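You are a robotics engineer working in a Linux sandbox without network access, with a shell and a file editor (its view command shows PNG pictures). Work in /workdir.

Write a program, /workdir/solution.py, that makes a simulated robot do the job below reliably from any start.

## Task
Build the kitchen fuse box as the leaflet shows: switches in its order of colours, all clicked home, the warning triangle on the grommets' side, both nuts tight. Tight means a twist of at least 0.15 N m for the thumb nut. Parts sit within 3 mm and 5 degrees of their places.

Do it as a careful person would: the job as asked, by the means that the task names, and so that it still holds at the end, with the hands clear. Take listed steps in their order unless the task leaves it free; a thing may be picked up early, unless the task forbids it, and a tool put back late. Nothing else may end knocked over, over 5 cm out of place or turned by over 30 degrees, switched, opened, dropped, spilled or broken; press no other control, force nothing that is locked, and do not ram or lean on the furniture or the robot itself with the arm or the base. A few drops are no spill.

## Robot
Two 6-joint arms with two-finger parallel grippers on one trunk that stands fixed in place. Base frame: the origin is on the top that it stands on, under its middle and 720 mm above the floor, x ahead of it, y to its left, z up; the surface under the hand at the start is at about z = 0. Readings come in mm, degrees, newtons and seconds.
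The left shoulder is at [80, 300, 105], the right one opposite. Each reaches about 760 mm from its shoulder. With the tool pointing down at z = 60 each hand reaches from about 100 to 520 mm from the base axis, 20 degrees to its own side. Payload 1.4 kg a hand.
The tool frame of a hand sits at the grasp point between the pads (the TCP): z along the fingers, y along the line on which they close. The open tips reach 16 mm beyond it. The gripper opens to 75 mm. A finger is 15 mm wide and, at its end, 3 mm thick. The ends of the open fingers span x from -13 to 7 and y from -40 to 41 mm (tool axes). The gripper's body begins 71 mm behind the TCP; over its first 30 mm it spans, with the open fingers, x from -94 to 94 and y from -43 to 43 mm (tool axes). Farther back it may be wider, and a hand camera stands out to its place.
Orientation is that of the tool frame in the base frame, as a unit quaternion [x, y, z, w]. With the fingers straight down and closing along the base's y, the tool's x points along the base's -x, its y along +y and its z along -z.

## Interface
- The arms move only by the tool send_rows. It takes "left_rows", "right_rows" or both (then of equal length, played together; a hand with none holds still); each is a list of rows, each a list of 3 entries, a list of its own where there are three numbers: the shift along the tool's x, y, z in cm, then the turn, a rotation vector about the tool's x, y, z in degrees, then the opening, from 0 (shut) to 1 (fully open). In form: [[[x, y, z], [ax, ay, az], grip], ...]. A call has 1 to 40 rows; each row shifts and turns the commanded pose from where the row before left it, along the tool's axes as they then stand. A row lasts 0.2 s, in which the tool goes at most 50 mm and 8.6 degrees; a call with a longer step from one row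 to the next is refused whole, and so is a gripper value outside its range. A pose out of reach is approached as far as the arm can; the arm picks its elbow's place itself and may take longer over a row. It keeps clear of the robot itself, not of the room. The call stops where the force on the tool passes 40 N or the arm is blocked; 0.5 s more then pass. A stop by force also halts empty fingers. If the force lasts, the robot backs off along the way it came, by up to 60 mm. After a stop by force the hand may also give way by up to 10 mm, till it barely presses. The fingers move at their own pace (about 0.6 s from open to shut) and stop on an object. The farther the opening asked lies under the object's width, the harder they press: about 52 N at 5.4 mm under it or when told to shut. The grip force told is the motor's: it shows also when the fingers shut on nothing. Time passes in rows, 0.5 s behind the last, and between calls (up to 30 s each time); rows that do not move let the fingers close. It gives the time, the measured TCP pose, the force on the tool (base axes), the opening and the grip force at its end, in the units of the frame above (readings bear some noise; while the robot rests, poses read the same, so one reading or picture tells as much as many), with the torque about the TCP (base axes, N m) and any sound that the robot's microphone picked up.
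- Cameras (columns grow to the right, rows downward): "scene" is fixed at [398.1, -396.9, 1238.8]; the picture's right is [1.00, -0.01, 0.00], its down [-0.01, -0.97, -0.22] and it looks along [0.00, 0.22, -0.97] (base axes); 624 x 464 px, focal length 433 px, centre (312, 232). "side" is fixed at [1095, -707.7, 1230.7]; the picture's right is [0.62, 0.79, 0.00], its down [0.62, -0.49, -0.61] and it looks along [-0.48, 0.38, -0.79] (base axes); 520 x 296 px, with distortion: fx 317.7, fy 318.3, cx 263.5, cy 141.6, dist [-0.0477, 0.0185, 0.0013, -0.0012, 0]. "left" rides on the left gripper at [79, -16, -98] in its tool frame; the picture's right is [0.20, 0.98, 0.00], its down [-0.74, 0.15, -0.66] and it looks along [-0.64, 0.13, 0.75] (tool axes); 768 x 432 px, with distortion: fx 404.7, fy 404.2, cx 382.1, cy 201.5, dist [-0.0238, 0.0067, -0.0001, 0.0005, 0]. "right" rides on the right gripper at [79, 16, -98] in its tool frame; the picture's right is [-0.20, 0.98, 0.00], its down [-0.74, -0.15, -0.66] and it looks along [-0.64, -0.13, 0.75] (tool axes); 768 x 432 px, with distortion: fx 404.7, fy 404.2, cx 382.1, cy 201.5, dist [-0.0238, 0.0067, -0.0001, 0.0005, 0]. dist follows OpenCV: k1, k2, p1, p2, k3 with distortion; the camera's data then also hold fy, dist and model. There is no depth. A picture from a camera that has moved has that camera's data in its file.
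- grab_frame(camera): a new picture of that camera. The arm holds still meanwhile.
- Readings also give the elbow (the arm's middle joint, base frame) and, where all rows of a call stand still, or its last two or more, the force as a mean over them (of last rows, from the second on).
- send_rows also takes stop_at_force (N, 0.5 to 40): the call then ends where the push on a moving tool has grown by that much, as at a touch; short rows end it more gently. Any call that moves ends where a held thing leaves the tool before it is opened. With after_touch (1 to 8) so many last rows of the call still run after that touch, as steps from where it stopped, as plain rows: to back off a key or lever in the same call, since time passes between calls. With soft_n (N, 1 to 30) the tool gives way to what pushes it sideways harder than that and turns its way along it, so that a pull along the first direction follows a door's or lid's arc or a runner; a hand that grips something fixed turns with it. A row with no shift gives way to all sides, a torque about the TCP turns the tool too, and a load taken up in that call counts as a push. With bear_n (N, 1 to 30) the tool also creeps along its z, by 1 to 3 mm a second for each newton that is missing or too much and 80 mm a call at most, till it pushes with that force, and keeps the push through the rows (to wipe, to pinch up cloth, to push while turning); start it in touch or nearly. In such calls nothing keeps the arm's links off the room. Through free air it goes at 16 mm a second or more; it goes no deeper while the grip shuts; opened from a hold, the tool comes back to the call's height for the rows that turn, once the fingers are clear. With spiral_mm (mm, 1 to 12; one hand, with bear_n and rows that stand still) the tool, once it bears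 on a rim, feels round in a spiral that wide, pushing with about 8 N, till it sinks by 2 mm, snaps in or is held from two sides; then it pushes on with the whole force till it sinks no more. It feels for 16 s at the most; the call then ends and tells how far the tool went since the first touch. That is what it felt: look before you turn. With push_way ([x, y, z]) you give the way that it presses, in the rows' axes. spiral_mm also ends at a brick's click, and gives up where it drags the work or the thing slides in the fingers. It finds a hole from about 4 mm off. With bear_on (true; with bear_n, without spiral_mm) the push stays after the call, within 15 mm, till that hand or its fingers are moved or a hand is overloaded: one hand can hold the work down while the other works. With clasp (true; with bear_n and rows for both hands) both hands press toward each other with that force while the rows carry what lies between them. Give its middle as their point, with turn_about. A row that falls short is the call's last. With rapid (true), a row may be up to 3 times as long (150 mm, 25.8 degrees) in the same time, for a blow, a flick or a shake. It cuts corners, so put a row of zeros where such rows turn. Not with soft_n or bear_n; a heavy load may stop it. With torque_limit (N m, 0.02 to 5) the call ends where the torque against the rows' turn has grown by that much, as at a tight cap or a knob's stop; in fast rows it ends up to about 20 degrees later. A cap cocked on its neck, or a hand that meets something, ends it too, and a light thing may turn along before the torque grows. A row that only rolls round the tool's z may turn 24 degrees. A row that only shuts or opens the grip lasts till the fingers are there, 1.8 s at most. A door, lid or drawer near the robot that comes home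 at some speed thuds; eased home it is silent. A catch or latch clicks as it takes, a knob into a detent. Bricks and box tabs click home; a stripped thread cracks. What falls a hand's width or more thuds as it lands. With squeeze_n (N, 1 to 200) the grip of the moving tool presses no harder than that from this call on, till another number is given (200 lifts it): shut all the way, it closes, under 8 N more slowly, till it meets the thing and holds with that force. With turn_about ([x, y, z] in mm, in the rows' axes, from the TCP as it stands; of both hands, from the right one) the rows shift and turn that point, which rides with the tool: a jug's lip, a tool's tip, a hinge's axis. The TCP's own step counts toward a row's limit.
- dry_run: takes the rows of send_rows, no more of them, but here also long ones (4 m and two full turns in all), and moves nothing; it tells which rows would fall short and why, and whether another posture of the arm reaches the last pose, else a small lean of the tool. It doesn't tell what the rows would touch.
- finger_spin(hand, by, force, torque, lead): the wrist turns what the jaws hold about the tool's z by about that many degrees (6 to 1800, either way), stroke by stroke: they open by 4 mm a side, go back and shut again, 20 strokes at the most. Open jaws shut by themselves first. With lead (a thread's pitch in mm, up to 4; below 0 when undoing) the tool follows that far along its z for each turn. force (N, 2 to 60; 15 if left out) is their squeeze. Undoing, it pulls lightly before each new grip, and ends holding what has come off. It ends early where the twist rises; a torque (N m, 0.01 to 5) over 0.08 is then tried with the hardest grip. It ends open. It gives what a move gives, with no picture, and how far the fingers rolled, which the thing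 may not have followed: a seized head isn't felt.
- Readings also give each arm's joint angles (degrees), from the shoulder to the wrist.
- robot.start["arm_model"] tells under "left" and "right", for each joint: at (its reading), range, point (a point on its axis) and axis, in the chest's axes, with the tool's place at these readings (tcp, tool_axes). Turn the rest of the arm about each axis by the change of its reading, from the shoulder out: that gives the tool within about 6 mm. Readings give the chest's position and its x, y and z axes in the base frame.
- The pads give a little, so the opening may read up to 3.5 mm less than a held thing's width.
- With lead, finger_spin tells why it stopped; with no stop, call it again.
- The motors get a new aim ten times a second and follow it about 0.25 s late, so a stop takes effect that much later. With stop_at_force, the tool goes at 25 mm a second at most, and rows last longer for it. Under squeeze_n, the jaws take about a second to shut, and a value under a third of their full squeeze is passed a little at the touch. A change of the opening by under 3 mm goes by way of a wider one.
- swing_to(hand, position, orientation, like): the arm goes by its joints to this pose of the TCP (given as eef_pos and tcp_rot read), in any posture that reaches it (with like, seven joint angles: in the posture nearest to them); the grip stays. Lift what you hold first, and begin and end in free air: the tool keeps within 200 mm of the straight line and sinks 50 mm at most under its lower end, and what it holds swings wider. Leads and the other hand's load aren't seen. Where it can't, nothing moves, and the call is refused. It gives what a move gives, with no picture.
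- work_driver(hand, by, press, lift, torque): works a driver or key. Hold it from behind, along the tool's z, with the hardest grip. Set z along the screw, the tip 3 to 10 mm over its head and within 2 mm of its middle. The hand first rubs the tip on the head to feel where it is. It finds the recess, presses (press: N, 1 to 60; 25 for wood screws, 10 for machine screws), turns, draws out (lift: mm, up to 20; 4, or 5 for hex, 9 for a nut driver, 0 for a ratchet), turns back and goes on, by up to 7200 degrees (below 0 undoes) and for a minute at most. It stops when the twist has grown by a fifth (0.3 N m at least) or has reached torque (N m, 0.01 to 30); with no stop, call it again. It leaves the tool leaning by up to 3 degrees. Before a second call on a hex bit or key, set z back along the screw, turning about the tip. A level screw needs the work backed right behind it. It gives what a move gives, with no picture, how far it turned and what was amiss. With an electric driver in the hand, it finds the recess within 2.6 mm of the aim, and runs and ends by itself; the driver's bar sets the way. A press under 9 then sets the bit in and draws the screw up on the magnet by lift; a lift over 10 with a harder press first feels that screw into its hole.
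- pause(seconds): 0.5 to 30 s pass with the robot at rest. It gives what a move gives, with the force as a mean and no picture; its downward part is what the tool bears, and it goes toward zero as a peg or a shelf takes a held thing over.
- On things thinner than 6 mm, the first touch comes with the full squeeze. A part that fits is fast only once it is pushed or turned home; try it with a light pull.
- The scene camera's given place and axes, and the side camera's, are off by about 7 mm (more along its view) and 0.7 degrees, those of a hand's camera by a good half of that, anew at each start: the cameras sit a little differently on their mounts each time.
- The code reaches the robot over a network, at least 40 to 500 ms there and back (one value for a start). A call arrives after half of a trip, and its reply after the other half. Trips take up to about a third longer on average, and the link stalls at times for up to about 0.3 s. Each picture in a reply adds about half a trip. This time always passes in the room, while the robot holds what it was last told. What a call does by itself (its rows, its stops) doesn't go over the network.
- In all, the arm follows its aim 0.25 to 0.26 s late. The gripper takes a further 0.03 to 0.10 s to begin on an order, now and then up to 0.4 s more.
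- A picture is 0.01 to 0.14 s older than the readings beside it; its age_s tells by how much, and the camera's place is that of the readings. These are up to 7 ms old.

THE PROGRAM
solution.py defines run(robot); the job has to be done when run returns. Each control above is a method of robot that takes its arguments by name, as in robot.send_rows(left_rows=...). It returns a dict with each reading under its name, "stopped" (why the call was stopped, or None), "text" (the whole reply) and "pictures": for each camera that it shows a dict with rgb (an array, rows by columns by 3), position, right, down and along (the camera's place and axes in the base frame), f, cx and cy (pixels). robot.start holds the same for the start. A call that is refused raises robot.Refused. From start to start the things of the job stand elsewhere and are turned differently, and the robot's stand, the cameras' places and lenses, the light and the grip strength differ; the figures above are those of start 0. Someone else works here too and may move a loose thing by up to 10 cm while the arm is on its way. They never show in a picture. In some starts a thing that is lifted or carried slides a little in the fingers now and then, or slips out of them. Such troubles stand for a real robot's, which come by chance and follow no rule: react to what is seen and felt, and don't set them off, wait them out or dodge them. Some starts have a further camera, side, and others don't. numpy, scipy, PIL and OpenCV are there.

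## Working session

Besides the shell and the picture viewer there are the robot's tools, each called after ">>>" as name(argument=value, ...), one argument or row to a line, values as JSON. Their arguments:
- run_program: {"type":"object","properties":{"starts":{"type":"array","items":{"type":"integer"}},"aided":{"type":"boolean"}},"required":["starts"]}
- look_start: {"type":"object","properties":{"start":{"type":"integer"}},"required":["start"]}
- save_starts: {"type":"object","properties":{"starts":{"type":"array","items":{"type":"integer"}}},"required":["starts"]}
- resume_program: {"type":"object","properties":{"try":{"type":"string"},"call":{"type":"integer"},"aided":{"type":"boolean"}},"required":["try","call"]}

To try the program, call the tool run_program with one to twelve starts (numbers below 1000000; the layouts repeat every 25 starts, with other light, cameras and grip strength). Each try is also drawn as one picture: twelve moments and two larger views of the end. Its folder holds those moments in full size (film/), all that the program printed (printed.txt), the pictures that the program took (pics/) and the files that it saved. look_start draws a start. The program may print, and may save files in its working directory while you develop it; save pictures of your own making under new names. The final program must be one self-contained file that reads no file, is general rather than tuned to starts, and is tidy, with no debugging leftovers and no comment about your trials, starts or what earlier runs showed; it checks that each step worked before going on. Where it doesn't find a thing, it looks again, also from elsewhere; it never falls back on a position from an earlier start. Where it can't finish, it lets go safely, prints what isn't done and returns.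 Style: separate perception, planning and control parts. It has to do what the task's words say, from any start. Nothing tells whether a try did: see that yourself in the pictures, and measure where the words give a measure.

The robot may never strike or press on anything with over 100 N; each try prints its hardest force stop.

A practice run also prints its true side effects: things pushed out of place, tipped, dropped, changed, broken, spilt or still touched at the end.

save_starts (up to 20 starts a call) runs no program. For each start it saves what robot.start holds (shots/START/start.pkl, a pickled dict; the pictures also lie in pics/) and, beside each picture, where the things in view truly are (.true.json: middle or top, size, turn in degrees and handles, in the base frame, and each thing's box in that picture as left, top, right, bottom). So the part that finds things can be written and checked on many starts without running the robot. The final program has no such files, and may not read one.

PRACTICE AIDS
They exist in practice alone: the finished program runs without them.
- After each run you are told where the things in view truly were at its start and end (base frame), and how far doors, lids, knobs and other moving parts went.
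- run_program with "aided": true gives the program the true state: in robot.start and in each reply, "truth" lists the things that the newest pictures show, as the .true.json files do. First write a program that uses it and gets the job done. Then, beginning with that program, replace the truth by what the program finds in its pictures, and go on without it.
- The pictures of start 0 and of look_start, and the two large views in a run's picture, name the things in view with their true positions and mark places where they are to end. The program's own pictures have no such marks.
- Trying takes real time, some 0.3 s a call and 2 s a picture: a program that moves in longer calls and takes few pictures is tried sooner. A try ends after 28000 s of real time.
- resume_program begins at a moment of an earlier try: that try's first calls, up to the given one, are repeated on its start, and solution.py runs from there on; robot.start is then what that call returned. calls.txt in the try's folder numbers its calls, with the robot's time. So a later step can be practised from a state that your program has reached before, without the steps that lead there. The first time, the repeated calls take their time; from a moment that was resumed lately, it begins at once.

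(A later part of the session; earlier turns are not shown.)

```bash
cd /workdir; cat src/15_kinematics.py src/20_models.py
```

```text
class Kinematics:
    """One arm's geometry: a turret, three parallel joints and two wrist joints whose axes meet."""

    USED = [0, 1, 3, 4, 5, 6]

    def __init__(self, start, side):
        model = start['arm_model'][side]
        chest = frame(start['chest axes'], start['chest position'])
        self.side = side
        self.home = np.array(model['at'], float)[self.USED]
        self.limits = np.array(model['range'], float)[self.USED]
        self.points = apply(chest, np.array(model['point'])[self.USED])
        self.axes = unit(np.array(model['axis'])[self.USED] @ chest[:3, :3].T)
        self.tool = chest @ frame(model['tool_axes'], model['tcp'])
        self.base = self.points[0] * [1, 1, 0]
        along = np.linalg.lstsq(np.c_[self.axes[4], -self.axes[5]], self.points[5] - self.points[4], rcond=None)[0]
        self.wrist = self.points[4] + along[0] * self.axes[4]
        self.radial = np.cross(self.axes[1], self.axes[0])
        self.screws = np.zeros((6, 4, 4))
        self.screws[:, :3, :3], self.screws[:, :3, 3] = np.cross(np.eye(3), self.axes[:, None]), np.cross(self.points, self.axes)

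    def chain(self, joints):
        """Tool poses, points on the joint axes and the axes, for an array of postures."""
        angles = np.radians(np.asarray(joints, float) - self.home)[..., None, None]
        motions = np.eye(4) + np.sin(angles) * self.screws + (1 - np.cos(angles)) * (self.screws @ self.screws)
        for index in range(1, 6):
            motions[..., index, :, :] = motions[..., index - 1, :, :] @ motions[..., index, :, :]
        points, axes = (motions[..., :3, :3] @ vectors[..., None] for vectors in (self.points, self.axes))
        return motions[..., 5, :, :] @ self.tool, points[..., 0] + motions[..., :3, 3], axes[..., 0]

    def forward(self, joints):
        return self.chain(joints)[0]

    def jacobian(self, joints):
        """Twist of the tool in its own frame for each degree of each joint."""
        tool, points, axes = self.chain(joints)
        rotation = tool[:3, :3].T
        return np.radians(np.vstack([rotation @ np.cross(axes, tool[:3, 3] - points).T, rotation @ axes.T]))

    def solve(self, poses):
        """Postures for an array of tool poses, with the elbow up; NaN where there is none."""
        def angle(axis, a, b):
            return np.arctan2((np.cross(a, b) * axis).sum(-1), (a * b).sum(-1) - (a * axis).sum(-1) * (b * axis).sum(-1))

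        def rotated(axis, by, vector):
            by = by[..., None]
            parallel = (vector * axis).sum(-1, keepdims=True) * axis
            return parallel + (vector - parallel) * np.cos(by) + np.cross(axis, vector) * np.sin(by)

        def flat(vector):
            return vector @ self.radial + 1j * (vector @ up)

        up, pitch, yaw, roll = self.axes[[0, 1, 4, 5]]
        motion = np.asarray(poses) @ inverse(self.tool)
        wrist = motion[..., :3, :3] @ self.wrist + motion[..., :3, 3] - self.base
        first = angle(up, self.wrist - self.base, wrist)
        wrist, new_roll, rolled = (rotated(up, -first, v) for v in (wrist, motion[..., :3, :3] @ roll, motion[..., :3, :3] @ yaw))
        new_yaw = unit(np.cross(new_roll, pitch)) * np.sign(np.cross(roll, pitch) @ yaw)
        bend = angle(pitch, yaw, new_yaw)
        fifth = angle(new_yaw, rotated(pitch, bend, roll), new_roll)
        sixth = angle(new_roll, new_yaw, rolled)
        upper, fore = flat(self.points[2] - self.points[1]), flat(self.points[3] - self.points[2])
        goal = flat(wrist + self.base - self.points[1]) + flat(self.points[3] - self.wrist) * np.exp(-1j * bend)
        cosine = (abs(goal) ** 2 - abs(upper) ** 2 - abs(fore) ** 2) / (2 * abs(upper * fore))
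        third = np.arccos(np.where(np.abs(cosine) < 1, cosine, np.nan)) + np.angle(fore / upper)
        second = np.angle(upper + fore * np.exp(-1j * np.nan_to_num(third))) - np.angle(goal)
        steps = np.stack([first, second, third, bend - second - third, fifth, sixth], -1)
        return (self.home + np.degrees(steps) + 180) % 360 - 180

    def leeway(self, joints):
        """Degrees left to the nearest joint limit; negative where there is no posture."""
        return np.nan_to_num(np.minimum(joints - self.limits[:, 0], self.limits[:, 1] - joints).min(-1), nan=-90)

    def weight(self, joints):
        """Rough torque of the arm's own weight on each joint, in N m."""
        tool, points, axes = self.chain(joints)
        masses = np.array([1.0, 0.9, 0.4, 0.4, 0.8])
        centres = np.array([points[1:3].mean(0), points[2:4].mean(0), points[4], points[5], apply(tool, [-44, 0, -100])])
        torques = np.einsum('mjk,jk->mj', np.cross(centres[:, None] - points, [0, 0, -9.81e-3]), axes)
        return masses @ np.tril(torques, 1)

# ======================================================================================================
# Models of the parts and of the hand
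#
# A part's origin is the middle of its underside. In the box's frame x runs along the rail, from the
# main switch to the last breaker, and y points from the grommets to the bars.
# ======================================================================================================

WOOD = (190, 155, 120)
PALE_WOOD = (228, 192, 142)
DARK_WOOD = (135, 108, 84)
BROWN = (95, 70, 38)
SHADOW = (38, 27, 18)
WHITE = (250, 240, 236)
GREY = (190, 186, 191)
STEEL = (105, 102, 104)
SLATE = (88, 86, 94)
BLACK = (48, 46, 47)
PITCH_BLACK = (12, 11, 11)
GLASS = (143, 127, 110)
NICKEL = (170, 160, 150)
BRASS = (152, 113, 54)
COPPER = (135, 66, 33)
TEAL = (55, 155, 162)
RED = (215, 48, 42)
ORANGE = (262, 132, 50)
YELLOW = (262, 200, 55)
GREEN = (85, 165, 88)
DEEP_GREEN = (52, 120, 54)
BLUE = (60, 103, 205)
DEEP_BLUE = (34, 72, 165)
PURPLE = (126, 73, 180)
PALETTE = (WOOD, BRASS, COPPER, WHITE, GREY, SLATE, BLACK, TEAL, RED, ORANGE, YELLOW, GREEN, DEEP_GREEN, BLUE, DEEP_BLUE, PURPLE)

FLOOR = 15.0
RAIL = 18.6
WALL_TOP = 36.0
POCKETS = ((-25.0, 64.0), (55.0, 64.0))
NOTCHES = ((-55.0, -83.5), (0.0, -83.5))
STUDS = ((-85.0, 64.0), (85.0, -64.0))
STUD_TOP = 99.0
SHOULDER = 48.0
NOSE_TOP = 72.5
SOCKET_Y = -35.1
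COVER_TOP = 51.0
COLLAR_TOP = 67.5
NUT_HEIGHT = 16.3


def decal(xs, ys, height, colour):
    return block(xs, ys, (height, height + 0.1), colour)


def base_shape():
    span = (FLOOR, WALL_TOP)
    solids = [block(both(113), both(94.5), (0, 12), DARK_WOOD), block(both(105), both(85), (12, FLOOR), GREY),
              block(both(105), (82, 85), span, GREY), block(both(90.5), both(11.8), (FLOOR, FLOOR + 1), STEEL)]
    cuts = [-105] + [x + side for x, _ in NOTCHES for side in both(12.6)] + [105]
    solids += [block(cuts[i:i + 2], (-85, -82), span, GREY) for i in (0, 2, 4)]
    for side in (-1, 1):
        stop = [(side * x, z) for x, z in ((90.5, FLOOR), (98.3, FLOOR), (98.3, 45), (92.2, 45), (90.5, 40))]
        solids += [block((side * 102, side * 105), both(85), span, GREY), prism('y', stop, *both(21), BLACK),
                   block(both(90.5), (side * 11.8, side * 18), (FLOOR, 22.2), STEEL)]
    for centre in STUDS:
        solids += [cylinder(centre, 6.1, (FLOOR, 85), GREY), cylinder(centre, 2.9, (85, STUD_TOP), BRASS, sides=8)]
    for (x, y), colour in zip(POCKETS, (DEEP_BLUE, DEEP_GREEN)):
        solids.append(decal((x - 30.7, x + 30.7), (y - 7.8, y + 7.8), FLOOR, colour))
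        for side in (-1, 1):
            solids += [block((x - 32.7, x + 32.7), (y + side * 7.8, y + side * 9.8), (FLOOR, 21), GREY),
                       block((x + side * 30.7, x + side * 32.7), (y - 7.8, y + 7.8), (FLOOR, 21), GREY)]
    return Shape(solids, 4)


def module_body(poles):
    xs = both(9 * poles - 0.3)
    solids = [block(xs, both(41), (6, SHOULDER), WHITE), block(xs, (-41, -18), (0, 6), WHITE), block(xs, (18, 41), (0, 6), WHITE)]
    for x in 18 * (np.arange(poles) - (poles - 1) / 2):
        solids += [cylinder((x, y), 3.6, (SHOULDER, SHOULDER + 0.1), SLATE, sides=8) for y in (-27.6, 32.1)]
        solids.append(decal((x - 4.5, x + 4.5), (SOCKET_Y - 2.6, SOCKET_Y + 2.6), SHOULDER, STEEL))
    return solids


def switch_shape(colour, poles=1):
    half = 9 * poles - 0.3
    return Shape(module_body(poles) + [
        block(both(half), both(22.5), (SHOULDER, NOSE_TOP), WHITE),
        decal(both(half - 0.5), (15.5, 21.4), NOSE_TOP, colour),
        decal(both(half - 1.8), (-18.7, -1), NOSE_TOP, BLACK),
        block(both(half - 1.8), (-17, -8.5), (NOSE_TOP, 79.5), colour)])


def surge_base_shape():
    solids = module_body(1)
    for side in (-1, 1):
        clip = [(side * y, z) for y, z in ((19.5, SHOULDER), (22.7, SHOULDER), (22.7, 57), (21, 57), (19.5, 53.5))]
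        solids += [prism('x', clip, *both(8.7), WHITE), decal(both(3), (side * 9, side * 11), SHOULDER, COPPER)]
    return Shape(solids)


def cartridge_shape():
    return Shape([block(both(8.5), both(19), (0, 24), TEAL), decal(both(4.1), both(5.1), 24, WHITE)], 2)


def bar_shape(colour):
    screws = [cylinder((9 * (i - 2.5), 0), 2.8, (22.2, 22.3), NICKEL, sides=8) for i in range(6)]
    return Shape([block(both(30), both(7), (0, 16), colour), block(both(27), both(3.9), (16, 22.2), BRASS)] + screws, 2)


def grommet_shape():
    cheeks = [block(both(15.9), (side * 2.05, side * 6.45), (0, 20.3), BLACK) for side in (-1, 1)]
    return Shape(cheeks + [block(both(11.8), both(2.05), (0, 20.3), BLACK)], 2)


def comb_shape():
    tooth = np.array([(-3, 8.8), (3, 8.8), (3, 1.8), (1.1, 0), (-1.1, 0), (-3, 1.8)])
    teeth = [prism('y', tooth + (18 * (i - 2.5), 0), *both(0.7), COPPER) for i in range(6)]
    return Shape([block(both(52.7), both(4.6), (8.8, 13.5), SLATE), block(both(9.8), both(4.8), (13.5, 25.6), SLATE)] + teeth, 2)


def cover_shape():
    top, inner = (COVER_TOP - 2, COVER_TOP), (90.2, 23.8)
    solids = [prism('z', [(-58, -78), (-25.5, -78), (-41.8, -49)], COVER_TOP, COVER_TOP + 0.1, YELLOW)]
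    solids += [cylinder(centre, 4, (COVER_TOP, COVER_TOP + 0.1), STEEL) for centre in STUDS]
    for side in (-1, 1):
        solids += [block(both(104.8), (side * inner[1], side * 85), top, WHITE),
                   block((side * inner[0], side * 104.8), both(inner[1]), top, WHITE),
                   block(both(104.8), (side * 82.5, side * 85), (0, top[0]), WHITE),
                   block((side * 102.3, side * 104.8), both(85), (0, top[0]), WHITE),
                   block(both(93.6), (side * inner[1], side * 27.2), (COVER_TOP, COLLAR_TOP), WHITE),
                   block((side * inner[0], side * 93.6), both(inner[1]), (COVER_TOP, COLLAR_TOP), WHITE)]
    return Shape(solids, 4)


def nut_shape():
    return Shape([cylinder((0, 0), 12.45, (4.9, NUT_HEIGHT), BLACK, sides=20), cylinder((0, 0), 8.1, (0, 4.9), BLACK),
                  cylinder((0, 0), 3.3, (NUT_HEIGHT, NUT_HEIGHT + 0.1), PITCH_BLACK)], 2)


def window_shape():
    return Shape([block(both(94.6), both(27.1), (4.5, 6.7), GLASS), block(both(19.2), both(5.1), (6.7, 17.5), GREY)])


def holder_shape(floor=0):
    solids = [decal(both(53.5), both(2), floor + 11.9, SHADOW)]
    for side in (-1, 1):
        for xs, ys in ((both(59.5), (side * 2, side * 14)), ((side * 53.5, side * 59.5), both(2))):
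            solids += [block(xs, ys, (floor, floor + 11.9), BROWN), decal(xs, ys, floor + 11.9, PALE_WOOD)]
    return Shape(solids)


def stand_shape(slope=33.5, width=420, length=324):
    """A leaflet on its sloping stand; the origin is the middle of its lower edge and it rises along y."""
    depth, height = length * np.cos(np.radians(slope)), length * np.sin(np.radians(slope))
    return Shape([prism('x', [(0, 0), (depth, height - 4), (depth - 2, height), (-2, 4)], *both(width / 2), WHITE),
                  prism('x', [(6, 0), (depth, 0), (depth, height - 8)], *both(width / 2 - 12), WHITE, sharp=False)], 8)


def along(start, end):
    """A pose at one point whose z points to another."""
    way = unit(end - start)
    across = unit(np.cross(way, [0.3, 0.9, 0.1]))
    return frame([across, np.cross(way, across), way], start)


def rod(start, end, radius):
    """A round bar between two points, as a thing."""
    return Thing(Shape([cylinder((0, 0), radius, (0, np.linalg.norm(end - start)), SLATE, sides=8)]), along(start, end))


# A finger's sections in the tool's frame: z, its back and front edge's x, and its inner and outer face's distance from the pad.
FINGER = np.array([(-66.9, -81.2, 6.3, 3, 26), (-48.7, -62.6, 6.4, 3.1, 22.7), (-7.6, -24.8, 6.6, 0.3, 5.7),
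                   (4.8, -13.9, 6.6, -0.2, 4.2), (14.8, -4.5, 6.7, -0.2, 2.1)])
TIP = 15.7
PAD = np.array([0.0, 0.0, 11.5])
FINGERTIP = np.array([1.0, 0.0, TIP])
FULL_OPENING = 75.3


@functools.lru_cache(maxsize=200)
def hand_shape(opening):
    """Fingers and gripper body in the tool's frame, the pads this far apart."""
    solids = [block((-94, 9), both(max(opening / 2 + 36, 48)), (-100, -64), BLACK, sharp=False)]
    for side in (-1, 1):
        rings = [[(x, side * (opening / 2 + y), z) for x, y in rectangle((back, front), (inner, outer))]
                 for z, back, front, inner, outer in FINGER]
        solids += [Solid(b, a, BLACK, sharp=b[0][2] > -40) for a, b in zip(rings, rings[1:])]
    return Shape(solids)


@functools.lru_cache(maxsize=200)
def hand_hull(opening, pitch=3.0):
    """Balls (x, y, z, radius) that cover the hand and its camera, with more room to spare away from the tips."""
    balls = [(88, y, -108, 27) for y in both(17)] + [(45, 0, -120, 25), (-44, 0, -125, 42), (-44, 0, -195, 65)]
    balls += [(x, y, -80, 19) for x in np.linspace(-80, -4, 5) for y in np.linspace(-34, 34, 4)]
    balls += [(x, side * (opening / 2 + y), -56, 11) for x in (-85, -72) for side in (-1, 1) for y in (5, 17)]
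    z = TIP
    while z > FINGER[0, 0] - 5:
        back, front, inner, outer = (np.interp(z, FINGER[:, 0], column) for column in FINGER.T[1:])
        step = pitch + (16 - z) / 10
        spare = np.clip((4 - z) * 0.07, 0, 4)
        balls += [(x, side * (opening / 2 + y), z, spare) for side in (-1, 1) for y in (max(inner, spare), outer)
                  for x in np.linspace(back, front, int((front - back) / step) + 2)]
        z -= step
    return np.array(balls)
```

```bash
cd /workdir; cat src/25_kit.py src/30_views.py
```

```text
# ======================================================================================================
# The kit: kinds of parts, how they can be held, and their seats in the leaflet's order
# ======================================================================================================

PITCHES = (0, 11, -11, 22, -22, 33, -33, 45, -45, 55, -55, 66, -66, 78, -78, 90, -90,
           102, -102, 114, -114, 125, -125, 135, -135, 147, -147, 158, -158, 169, -169, 180)


class Grasp:
    """A pose of the tool in a part's frame, with the part's width there and a cost: the lower, the surer.

    A weak grasp lies too far from the part's middle to lift it, but will do to drag it. The way back frees the fingers.
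    """

    def __init__(self, pose, width, cost=0.0, weak=False, back=shift(z=-20)):
        self.pose, self.width, self.cost, self.weak, self.back = pose, width, cost, weak, back

    @property
    def slant(self):
        """Degrees between the fingers and the part's own way down."""
        return float(np.degrees(np.arccos(np.clip(-self.pose[2, 2], -1, 1))))

    def opening(self, spare):
        return min(self.width + spare, FULL_OPENING)


def pinches(axis, width, spots, cost=0.0, pitches=PITCHES, weak=False):
    """Grasps that close along an axis with the pads on the spots, from both sides and pitched about that axis."""
    facing = {'x': turn('z', 90), 'y': np.eye(4), 'z': turn('x', 90)}[axis]
    return [Grasp(shift(*spot) @ facing @ turn('z', yaw) @ turn('y', -pitch) @ DOWN @ shift(*-PAD), width, cost, weak)
            for spot in spots for yaw in (0, 180) for pitch in pitches]


class Kind:
    """A kind of part. It may lie on the table turned by any of the tumbles, and looks the same turned by the twins.

    The key is the colour by which it is spotted, and the par is a score that its fits seldom fall under.
    A kind with a holder stands upright only in that.
    """

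    def __init__(self, name, shape, key, par, grasps, tumbles=(), twins=(0,), count=1, holder=None):
        self.name, self.shape, self.key, self.par, self.count, self.holder = name, shape, key, par, count, holder
        self.twins = [turn('z', angle) for angle in twins]
        self.rests = [shift(z=3 if holder else 0) @ self._resting(np.eye(4))] + [self._resting(turn(*tumble)) for tumble in tumbles]
        self.guises = [Shape(shape.solids + holder_shape(-3).solids) if holder else shape] + [shape] * len(tumbles)
        self.steady = self.rests[1:] if holder else self.rests
        self.lies = [rest @ twin for rest in self.rests for twin in self.twins[:2]]
        self._grasps = grasps
        keyed = np.vstack([solid.corners for solid in shape.solids if (solid.colour == key).all()])
        self.key_point, self.key_area = (keyed.min(0) + keyed.max(0)) / 2, np.sort(np.ptp(keyed, axis=0))[1:].prod()
        self.family = 'dark' if max(key) < 100 else 'pale' if min(key) > 170 else 'bright'

    def laid(self, pose):
        """The pose at rest on the table that is nearest to a pose."""
        rest = max(self.lies, key=lambda rest: rest[2, :3] @ pose[2, :3])
        return planar(*apply(pose, self.shape.middle)[:2], yaw_of(pose @ inverse(rest))) @ rest

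    def _resting(self, rotation):
        middle, corners = apply(rotation, self.shape.middle), apply(rotation, self.shape.corners)
        return shift(-middle[0], -middle[1], -corners[:, 2].min()) @ rotation

    def _room(self, pose, opening):
        hull = hand_hull(opening)
        return (self.shape.distance(apply(pose, hull[:, :3])) - hull[:, 3]).min()

    def grasps(self):
        """The grasps, raised a little where they graze the part or the table, that leave enough of both pads on the part."""
        pad = np.array([(x, 0, z) for z in np.arange(15, -6, -1) for x in np.arange(6, np.interp(z, *FINGER.T[:2]), -1)])
        kept = []
        for grasp in self._grasps:
            downward = [rest for rest in self.lies if (rest @ grasp.pose)[2, 2] < -0.38]
            if not downward:
                continue
            pose, hull = grasp.pose, hand_hull(grasp.opening(5))
            for rest in downward:
                height = (apply(rest @ pose, hull[:, :3])[:, 2] - hull[:, 3]).min()
                if -3.5 < height < 1.5:
                    pose = shift(*rest[2, :3] * (1.5 - height)) @ pose
            raised = (shift(z=rise) @ pose for rise in np.arange(0, 5, 0.7))
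            pose = next((higher for higher in raised if self._room(higher, grasp.opening(5)) > 1.4), None)
            if pose is None:
                continue
            area = min((self.shape.distance(apply(pose, pad + [0, y, 0])) < 0).sum() for y in both(grasp.width / 2 - 1))
            if area > (3 if grasp.cost > 1 else 25):
                back = next(shift(z=-z) for z in range(20, 120, 6) if self._room(pose @ shift(z=-z), grasp.width / 2) > 7 or z > 110)
                kept.append(Grasp(pose, grasp.width, grasp.cost + 60 / max(area, 25), grasp.weak, back))
        return kept


class Seat:
    """Where a part of a kind belongs in the box, and the offsets from there by which it comes in, farthest first.

    The part goes home in one of three ways: 'click', 'slide' or 'screw'. The spot is where it may be pressed on.
    A part that stops higher above its seat than the catch has missed its way.
    """

    def __init__(self, kind, pose, entry, way, spot, catch=3.2):
        self.kind, self.pose, self.way, self.spot, self.catch = kind, pose, way, np.array(spot, float), catch
        self.entry = [shift(*offset) for offset in entry]
        self.part, self.home = None, False

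    def miss(self, pose):
        """The twist, in the box's axes, by which a part at a pose in the box is off this seat."""
        twists = [to_twist(shift(*-self.pose[:3, 3]) @ pose @ inverse(twin)) for twin in self.kind.twins]
        return min(twists, key=lambda twist: np.linalg.norm(twist[3:])) * [1, 1, 1, 1, 1, self.way != 'screw']

    def takes(self, pose, across, up, angle):
        """Whether a part at a pose in the box is off this seat by less than these bounds."""
        miss = self.miss(pose)
        return np.linalg.norm(miss[:2]) < across and miss[2] < up and np.degrees(np.linalg.norm(miss[3:])) < angle


def module_grasps(poles, top):
    sideways = pinches('x', 18 * poles - 0.6, [(0, 10, 62), (0, 0, 40)] if top > 60 else [(0, 0, 38)], 0.5, PITCHES[:13])
    return sideways + pinches('z', SHOULDER, [(0, y, SHOULDER / 2) for y in both(34)], 0.8)


def switch_kind(name, colour, poles):
    nose = pinches('y', 45, [(x, 0, z) for x in (0, -2.5, 2.5) for z in (68, 63)], 0, PITCHES[:21])
    return Kind(name, switch_shape(colour, poles), colour, 1.35, nose + module_grasps(poles, NOSE_TOP), [('y', 90), ('y', -90)])


def surge_base_kind():
    clips = pinches('y', 45.4, [(x, 0, 54) for x in (0, -2.5, 2.5)], 0, PITCHES[:21])
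    return Kind('surge protector base', surge_base_shape(), WHITE, 1.45, clips + module_grasps(1, 57), [('y', 90), ('y', -90)])


def bar_kind(name, colour):
    grasps = pinches('y', 14, [(0, 0, 12)]) + pinches('y', 14, [(x, 0, 12) for x in both(20)], 0.7, PITCHES[:9])
    grasps += pinches('x', 60, [(0, 0, 10)], 0.5) + pinches('z', 22.2, [(0, 0, 11.1)], 0.8)
    return Kind(name, bar_shape(colour), colour, 1.15, grasps, [('x', 90), ('x', 180)], (0, 180))


def grommet_kind():
    grasps = pinches('y', 12.9, [(0, 0, 13)]) + pinches('x', 31.8, [(0, 0, 13)], 0.5) + pinches('z', 20.3, [(0, 0, 10.15)], 0.8)
    return Kind('cable grommet', grommet_shape(), BLACK, 1.35, grasps, [('x', 90), ('y', 90)], (0, 180), 2)


def comb_kind():
    grasps = pinches('x', 19.6, [(0, 0, 20.5), (0, 0, 22.5)], 0, PITCHES[:23] + (51, -51, 58, -58))
    grasps += pinches('y', 9.6, [(0, 0, 20.5)], 0, PITCHES[:9]) + pinches('z', 13.5, [(x, 0, 6.75) for x in (-45, -27, 27, 45)], 1.5)
    holder = Kind('comb holder', holder_shape(), SHADOW, 1.35, [], [], (0, 180))
    return Kind('busbar comb', comb_shape(), SLATE, 1.22, grasps, [('x', 90)], (0, 180), holder=holder)


def cartridge_kind():
    grasps = pinches('y', 38, [(x, 0, z) for x in (0, -2, 2) for z in (21, 19)], 0, PITCHES[:7])
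    grasps += pinches('y', 38, [(0, 0, 15)]) + pinches('x', 17, [(0, 0, 15)], 0.5) + pinches('z', 24, [(0, 0, 12)], 0.8)
    return Kind('surge cartridge', cartridge_shape(), TEAL, 1.4, grasps, [('y', 90), ('x', 90), ('x', 180)], (0, 180))


def cover_kind():
    grasps = [grasp for x in (0, -25, 25, -50, 50) for grasp in pinches('y', 54.4, [(x, 0, 60)], (x / 30) ** 2, PITCHES[:11])]
    grasps += pinches('x', 3.4, [(x, 0, 60) for x in both(91.9)], 0, PITCHES[:11], True)
    grasps += pinches('y', 54.4, [(x, 0, 60) for x in both(84)], 0, PITCHES[:11], True)
    return Kind('fuse box cover', cover_shape(), YELLOW, 1.35, grasps)


def nut_kind():
    grasps = [Grasp(turn('z', angle) @ grasp.pose, grasp.width)
              for angle in range(0, 180, 20) for grasp in pinches('y', 24.4, [(0, 0, 10.4)], 0, PITCHES[:11])]
    return Kind('thumb nut', nut_shape(), BLACK, 1.35, grasps, [], range(0, 360, 20), 2)


def window_kind():
    grasps = pinches('y', 10.2, [(0, 0, 13)], 0, PITCHES[:11]) + pinches('x', 38.4, [(0, 0, 13)], 0.5, PITCHES[:11])
    grasps += pinches('y', 54.2, [(x, 0, 6) for x in both(70)], 0, PITCHES[:11], True)
    return Kind('clear window', window_shape(), GREY, 1.6, grasps, [], (0, 180))


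def leaflet_seats():
    """The seats of all parts, in the order of the leaflet's steps."""
    bars = bar_kind('blue neutral bar', DEEP_BLUE), bar_kind('green earth bar', DEEP_GREEN)
    seats = [Seat(kind, shift(*pocket, FLOOR + 1), [(0, 0, 22), (0, 0, 10)], 'click', (0, 0, 22.2)) for kind, pocket in zip(bars, POCKETS)]
    grommet, nut = grommet_kind(), nut_kind()
    seats += [Seat(grommet, shift(*notch, FLOOR + 1), [(0, 0, 34), (0, 0, 25)], 'slide', (0, 0, 20.3)) for notch in NOTCHES]
    row = [switch_kind('red main switch', RED, 2), surge_base_kind(), switch_kind('black leakage switch', BLACK, 2)]
    row += [switch_kind(name + ' breaker', colour, 1) for name, colour in
            (('purple', PURPLE), ('blue', BLUE), ('yellow', YELLOW), ('orange', ORANGE), ('green', GREEN))]
    for kind, x in zip(row, (-72, -45, -18, 9, 27, 45, 63, 81)):
        entry = [(10, 0, 39), (0, 0, 32)] if x > 70 else [(10, 0, 31 if x > 60 else 21), (0, 0, 9)]
        seats.append(Seat(kind, shift(x, 0, RAIL), entry, 'click', (0, 0, SHOULDER) if kind is row[1] else (0, 10, NOSE_TOP)))
    seats.append(Seat(comb_kind(), shift(36, SOCKET_Y, RAIL + SHOULDER - 8.8), [(0, -6, 24), (0, 0, 13)], 'slide', (0, 0, 25.6)))
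    seats.append(Seat(cartridge_kind(), shift(-45, 0, RAIL + SHOULDER), [(0, 0, 38), (0, 0, 28)], 'click', (0, 0, 24), 7.5))
    seats.append(Seat(cover_kind(), shift(z=WALL_TOP), [(0, 0, 72), (0, 0, 22)], 'slide', (0, -42, COVER_TOP)))
    seats += [Seat(nut, shift(*stud, WALL_TOP + COVER_TOP), [(0, 0, 22), (0, 0, 16)], 'screw', (0, 0, NUT_HEIGHT), 9.5) for stud in STUDS]
    seats.append(Seat(window_kind(), shift(z=WALL_TOP + COLLAR_TOP - 4.5), [(0, 0, 18), (0, 0, 9)], 'click', (0, 0, 17.5)))
    return seats

# ======================================================================================================
# Perception: pictures and the evidence in them
# ======================================================================================================


def tone(rgb):
    """Log brightness and two opponent colour values."""
    rgb = np.asarray(rgb, np.float32)
    level = rgb.mean(-1) + 8
    red, green, blue = rgb[..., 0], rgb[..., 1], rgb[..., 2]
    return np.stack([np.log(level), (red - green) / level, ((red + green) / 2 - blue) / level], -1)


def leeway(tones):
    """How much more than usual the brightness of tones may vary: a strong colour is told by its hue."""
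    return np.maximum(np.linalg.norm(tones[..., 1:], axis=-1) - 0.45, 0)


def sheen(colour, normal, rays):
    """How much lighter than usual faces may look: dark ones that face up mirror the room when seen at a slant."""
    return (colour.max(-1) < 100) * (normal[..., 2] > 0.8) * 2.2 * np.maximum(0.8 + (normal * rays).sum(-1), 0)


def colour_misfit(seen, expected, lighter=0.0):
    """Squared, normalised distance between tones, with room for shade and for being so much lighter."""
    strength = np.linalg.norm(expected[..., 1:], axis=-1)
    along = expected[..., 1:] / (strength[..., None] + 1e-6)
    change = seen[..., 1:] - expected[..., 1:]
    radial = (change * along).sum(-1)
    across = (change ** 2).sum(-1) - radial ** 2
    light = seen[..., 0] - expected[..., 0]
    return ((radial / (0.08 + 0.22 * strength)) ** 2 + across / (0.07 + 0.08 * strength) ** 2
            + (light / (np.where(light < 0, 0.5, 0.35 + lighter) + leeway(expected))) ** 2)


class View:
    """One picture with its lens, its camera's pose and its colours balanced."""

    def __init__(self, picture, gains=None):
        self.pose = frame([picture[k] for k in ('right', 'down', 'along')], picture['position'])
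        self.focal = np.array([picture['f'], picture.get('fy', picture['f'])], float)
        self.centre = np.array([picture['cx'], picture['cy']], float)
        self.dist = np.array(picture.get('dist', [0] * 5), float)
        raw = np.asarray(picture['rgb'], np.float32)
        self.size = np.array(raw.shape[1::-1])
        self.gains = wood_gains(raw, gains)
        self.camera = None
        self.rgb = raw * self.gains.astype(np.float32)

    def pixels(self, points):
        """Pixel places of points given in the camera's frame."""
        depth = np.maximum(points[..., 2], 1.0)
        x, y = points[..., 0] / depth, points[..., 1] / depth
        k1, k2, p1, p2 = self.dist[:4]
        r2 = np.minimum(x * x + y * y, 3.0)
        radial = 1 + r2 * (k1 + k2 * r2)
        bent = [x * radial + 2 * p1 * x * y + p2 * (r2 + 2 * x * x), y * radial + p1 * (r2 + 2 * y * y) + 2 * p2 * x * y]
        return np.stack(bent, -1) * self.focal + self.centre

    def project(self, points):
        return self.pixels(apply(inverse(self.pose), points))

    def rays(self, pixels):
        matrix = np.array([[self.focal[0], 0, self.centre[0]], [0, self.focal[1], self.centre[1]], [0, 0, 1]])
        flat = cv2.undistortPoints(np.array(pixels, float).reshape(-1, 1, 2), matrix, self.dist).reshape(-1, 2)
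        return unit(np.c_[flat, np.ones(len(flat))]) @ self.pose[:3, :3].T

    def on_level(self, pixels, height):
        """Where the rays through the pixels meet a level plane."""
        rays = self.rays(pixels)
        return self.pose[:3, 3] + rays * (height - self.pose[2, 3]) / np.minimum(rays[:, 2:], -0.02)

    def inside(self, pixels, margin=2):
        return ((pixels >= margin) & (pixels <= self.size - 1 - margin)).all(-1)

    def sample(self, pixels):
        """Colours at an array of rows by columns of pixel places."""
        return cv2.remap(self.rgb, pixels.astype(np.float32), None, cv2.INTER_LINEAR, borderMode=cv2.BORDER_REPLICATE)

    def bareness(self):
        """For each pixel, the distance to the nearest one that does not show the bare table."""
        tones = tone(cv2.blur(self.rgb, (2, 2)))
        rivals = np.max([likeness(tones, colour) for colour in (WHITE, GREY, SLATE, BRASS, YELLOW, ORANGE)], 0)
        return cv2.distanceTransform((likeness(tones, WOOD) > np.maximum(rivals, 0.2)).astype(np.uint8), cv2.DIST_L2, 3)


def wood_gains(rgb, before):
    """Factors for the colour channels that give the table its usual colour.

    A camera's exposure changes from picture to picture, but not its cast: that is kept from before where little wood shows.
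    """
    colours = cv2.blur(rgb, (5, 5))[::4, ::4].reshape(-1, 3)
    balance = np.ones(3) if before is None else before / before.mean()
    light, red, yellow = tone(colours * balance).T
    wooden = (red > 0.1) & (red < 0.45) & (yellow > 0.17) & (yellow < (0.65 if before is None else 0.5)) & (light > 3.8)
    if wooden.sum() < (50 if before is None else 700):
        return np.ones(3) if before is None else before
    gains, kept = np.array(WOOD) / np.median(colours[wooden], 0), 0 if before is None else 3000 / (3000 + wooden.sum())
    return (1 - kept) * gains + kept * balance * gains.mean()


def cast(things, origin, rays):
    """Distance, colour, face normal and index of the thing that each ray meets; the table is index -1. Glass tints what is behind it."""
    depth = np.where(rays[:, 2] < -1e-3, -(origin[2] + 8) / np.minimum(rays[:, 2], -1e-3), 1e5)
    colour = np.tile(np.array(WOOD, float), (len(rays), 1))
    normal = np.tile([0.0, 0.0, 1.0], (len(rays), 1))
    owner = np.full(len(rays), -1)
    for index, thing in enumerate(things):
        offset = thing.middle - origin
        which = np.flatnonzero(offset @ offset - np.maximum(rays @ offset, 0) ** 2 < thing.shape.radius ** 2)
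        if not len(which):
            continue
        reach, face = thing.shape.cast(apply(inverse(thing.pose), origin), rays[which] @ thing.pose[:3, :3])
        hit = reach < depth[which]
        which, face = which[hit], face[hit]
        depth[which], colour[which], owner[which] = reach[hit], thing.shape.colours[face], index
        normal[which] = thing.shape.normals[face] @ thing.pose[:3, :3].T
    clear = (colour == GLASS).all(1)
    if clear.any():
        behind = cast([thing for thing in things if thing is not things[owner[clear][0]]], origin, rays[clear])
        colour[clear] = np.rint(shaded(*behind[1:3]) * GLASS / WOOD)
    return depth, colour, normal, owner


def upper_points(thing):
    """Some points on the upper half of a thing."""
    points = apply(thing.pose, thing.shape.skin)
    points = points[points[:, 2] >= np.median(points[:, 2])]
    return points[::len(points) // 40 + 1]


def in_sight(lens, camera, screens, points):
    """Which of the points a camera at a pose would see."""
    local = apply(inverse(camera), points)
    seen = (local[:, 2] > 40) & lens.inside(lens.pixels(local), 12)
    if seen.any():
        offsets = points[seen] - camera[:3, 3]
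        seen[seen] = cast(screens, camera[:3, 3], unit(offsets))[0] > np.linalg.norm(offsets, axis=1) - 2
    return seen


def shaded(colour, normal):
    return colour * ([0.78, 0.75, 0.72] + np.abs(normal[:, 2:]) * [0.22, 0.25, 0.28])


class Outline:
    """The visible edge points of a thing, and how well the picture fits each at offsets across the edge."""

    def __init__(self, view, thing, others, reach, limit=450):
        origin = view.pose[:3, 3]
        points, directions, first, second, smooth = thing.shape.edges
        toward = apply(inverse(thing.pose), origin) - points
        facing = np.array([(first * toward).sum(1) > 0, (second * toward).sum(1) > 0])
        keep = np.where(smooth, facing[0] != facing[1], facing.any(0))
        placed = apply(thing.pose, points)
        directions = directions @ thing.pose[:3, :3].T
        rays = unit(placed - origin)
        sideways = np.cross(rays, directions)
        keep &= view.inside(view.project(placed), 4) & (rays @ view.pose[:3, 2] > 0.3)
        keep &= np.linalg.norm(sideways, axis=1) > 0.25
        index = np.flatnonzero(keep)
        if len(index) > 2 * limit:
            index = index[np.linspace(0, len(index) - 1, 2 * limit).astype(int)]
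        rays, sideways = rays[index], unit(sideways[index]) / view.focal[0]
        distance = np.linalg.norm(placed[index] - origin, axis=1)
        fan = np.concatenate([unit(rays + k * sideways) for k in (0, -1.3, 1.3, -3.5, 3.5)])
        depth, colour, normal, owner = (a.reshape(5, len(index), *a.shape[1:]) for a in cast([thing] + others, origin, fan))
        jump = np.abs(depth[1] - depth[2]) > 5 * distance / view.focal[0] + 4
        contrast = np.abs(colour[1] - colour[2]).max(1) > 15
        crease = (normal[1] * normal[2]).sum(1) < 0.8
        covered = ((owner > 0) & (depth < distance - 8)).any(0)
        keep = (depth[0] > distance - 0.4) & ~covered & (jump | contrast | crease) & (owner[1:3] == 0).any(0)
        self.index = index[keep]
        self.points = points[self.index]
        self.weight = np.where(contrast, 1.0, 0.4)[keep]
        self.sides = [tone(shaded(colour[k][keep], normal[k][keep])) for k in (1, 2)]
        self.sheens = sheen(colour[1:3], normal[1:3], rays)[:, keep]
        self.pixels = view.project(placed[self.index])
        tangent = unit(view.project(placed[self.index] + 0.1 * directions[self.index]) - self.pixels)
        self.normals = np.c_[-tangent[:, 1], tangent[:, 0]]
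        beside = view.project(origin + 100 * (rays + sideways)[keep]) - self.pixels
        self.normals *= np.sign((self.normals * beside).sum(1))[:, None]
        self.reach = int(reach)
        if len(self.index):
            self._measure(view, tangent)

    def __len__(self):
        return len(self.index)

    def _measure(self, view, tangent):
        offsets = np.arange(-self.reach - 3, self.reach + 4)
        line = self.pixels[:, None] + offsets[None, :, None] * self.normals[:, None]
        profile = sum(view.sample(line + k * tangent[:, None]) for k in (-1.5, 0, 1.5)) / 3
        slope = np.linalg.norm(profile[:, 3:-1] - profile[:, 1:-3], axis=2)
        left, here, right = slope[:, :-2], slope[:, 1:-1], slope[:, 2:]
        before, after = tone(profile[:, 1:-5]), tone(profile[:, 5:-1])
        strength = here / (profile[:, 3:-3].mean(2) + 60)
        fit = strength ** 2 / (strength ** 2 + 0.1 ** 2)
        for seen, expected, lighter in zip((before, after), self.sides, self.sheens):
            fit *= 0.25 + 0.75 * np.exp(-colour_misfit(seen, expected[:, None], lighter[:, None]) / 6)
        step = (after - before) - (self.sides[1] - self.sides[0])[:, None]
        room = [0.3, 0.1, 0.15] + 0.45 * np.abs(self.sides[1] - self.sides[0])
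        room[:, 0] += np.maximum(*map(leeway, self.sides)) + self.sheens.max(0)
        fit *= 0.1 + 0.9 * np.exp(-((step / room[:, None]) ** 2).sum(2) / 2)
        peak = (here >= left) & (here > right) & view.inside(line[:, 3:-3])
        self.fit = np.where(peak, fit, 0)
        self.offsets = offsets[3:-3] + np.clip(0.5 * (right - left) / np.maximum(2 * here - left - right, 1e-6), -0.5, 0.5)

    def misses(self, view, pose):
        """How far the edge points lie along their normals from where they were, given a pose in the camera's frame."""
        return ((view.pixels(apply(pose, self.points)) - self.pixels) * self.normals).sum(1)

    def slopes(self, view, pose):
        """Change of those offsets with a twist of the thing in its own frame."""
        seen = apply(pose, self.points)
        pull = self.normals * view.focal / seen[:, 2:]
        pull = np.c_[pull, -(pull * seen[:, :2]).sum(1) / seen[:, 2]] @ pose[:3, :3]
        return np.c_[pull, np.cross(self.points, pull)]

    def match(self, misses, spread):
        """For each point the way to the edge that fits best, and the trust in it."""
        way = self.offsets - misses[:, None]
        chance = self.fit * np.exp(-0.5 * (way / spread) ** 2)
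        best = chance.argmax(1)
        rows = np.arange(len(best))
        top = chance[rows, best]
        return way[rows, best], self.weight * top / (chance.sum(1) + 0.15)

    def support(self, misses, spread=1.2):
        """Share of the outline that the picture bears out."""
        chance = (self.fit * np.exp(-0.5 * ((self.offsets - misses[:, None]) / spread) ** 2)).max(1)
        return float(self.weight @ np.minimum(chance / 0.4, 1) / self.weight.sum())


def likeness(tones, colour):
    """How much tones look like a colour, from 0 to 1."""
    return np.exp(-colour_misfit(tones, tone(np.array(colour) * [0.9, 0.88, 0.87])) / 4)


def painted(shape, labels, eye, places, size):
    """A picture of a shape's solids, each with its label, where its corners show at the places; -1 elsewhere.

    The eye's place in the shape's frame tells which solids lie in front.
    """
    canvas = np.full(size[::-1], -1, np.int16)
    corners = np.split(np.rint(places * 8).astype(np.int32), np.cumsum([len(solid.corners) for solid in shape.solids])[:-1])
    apart = np.maximum(np.maximum(shape.bounds[:, 0] - eye, eye - shape.bounds[:, 1]), 0)
    for index in np.argsort(-(apart @ [1e-3, 1e-3, 1])):
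        cv2.fillConvexPoly(canvas, cv2.convexHull(corners[index]), int(labels[index]), shift=3)
    return canvas


def template_search(view, shape, rests, centre, radius, screens, count=4):
    """Poses on the table near a centre at which the shape's colours fit the picture best, as (score, pose).

    The rests are the poses about the origin to try; the screens are things that may hide the shape.
    The radius may differ between x and y.
    """
    origin = view.pose[:3, 3]
    poses = shift(*centre) @ np.array(rests)
    corners = apply(poses, shape.corners)
    level = float(corners[..., 2].min() + corners[..., 2].max()) / 2
    pitch = max(shape.radius / 22, np.linalg.norm(np.r_[centre, level] - origin) / view.focal[0])
    shadows = origin[:2] + (corners - origin)[..., :2] * (level - origin[2]) / np.minimum(corners[..., 2:] - origin[2], -20) - centre
    shadows = np.clip(shadows, *both(3 * shape.radius)) / pitch
    lows, highs = np.floor(shadows.min(1)).astype(int) - 4, np.ceil(shadows.max(1)).astype(int) + 5
    span = (np.ones(2) * radius / pitch).astype(int) + 1
    first, last = lows.min(0) - span, highs.max(0) + span
    ground = np.stack(np.meshgrid(*(middle + pitch * np.arange(*ends) for middle, *ends in zip(centre, first, last)), [level]), -1)[:, :, 0]
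    pixels = view.project(ground)
    tones = tone(view.sample(pixels))
    depth, _, _, owner = cast(screens, origin, unit(ground[::2, ::2] - origin).reshape(-1, 3))
    hidden = ((owner >= 0) & (depth < np.linalg.norm(ground[::2, ::2] - origin, axis=2).ravel())).reshape(ground[::2, ::2].shape[:2])
    hidden = hidden.repeat(2, 0).repeat(2, 1)[:ground.shape[0], :ground.shape[1]]
    shown = view.inside(pixels) & ~hidden & ((ground - origin) @ view.pose[:3, 2] > 20)
    colours, labels = np.unique([solid.colour for solid in shape.solids], axis=0, return_inverse=True)
    wood = likeness(tones, WOOD)
    maps = [np.where(shown, like / (like + wood + 0.03), 0.3).astype(np.float32) for like in (likeness(tones, colour) for colour in colours)]
    results = []
    for pose, shadow, low, high in zip(poses, shadows, lows, highs):
        label = painted(shape, labels, apply(inverse(pose), origin), shadow - low, high - low)
        areas = np.bincount(label[label >= 0], minlength=len(colours))
        body = (label >= 0).astype(np.uint8)
        ring = (cv2.dilate(body, np.ones((7, 7))) - body).astype(np.float32)
        shares = np.sqrt(areas) / np.sqrt(areas).sum()
        window = tuple(slice(start, end) for start, end in zip(low - span - first, high + span - first))[::-1]
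        score = 0
        for index in np.flatnonzero(areas):
            mask = ((label == index) * shares[index] / areas[index]).astype(np.float32)
            if index == areas.argmax():
                mask -= 0.4 * ring / ring.sum()
            score = score + cv2.matchTemplate(maps[index][window], mask, cv2.TM_CCORR)
        row, column = np.unravel_index(score.argmax(), score.shape)
        results.append((float(score.max()), shift(*((column, row) - span) * pitch) @ pose))
    best = []
    for score, pose in sorted(results, key=lambda result: -result[0]):
        if len(best) < count and all(gap(pose, other)[0] > shape.radius / 4 or gap(pose, other)[1] > 16 for _, other in best):
            best.append((score, pose))
    return best
```

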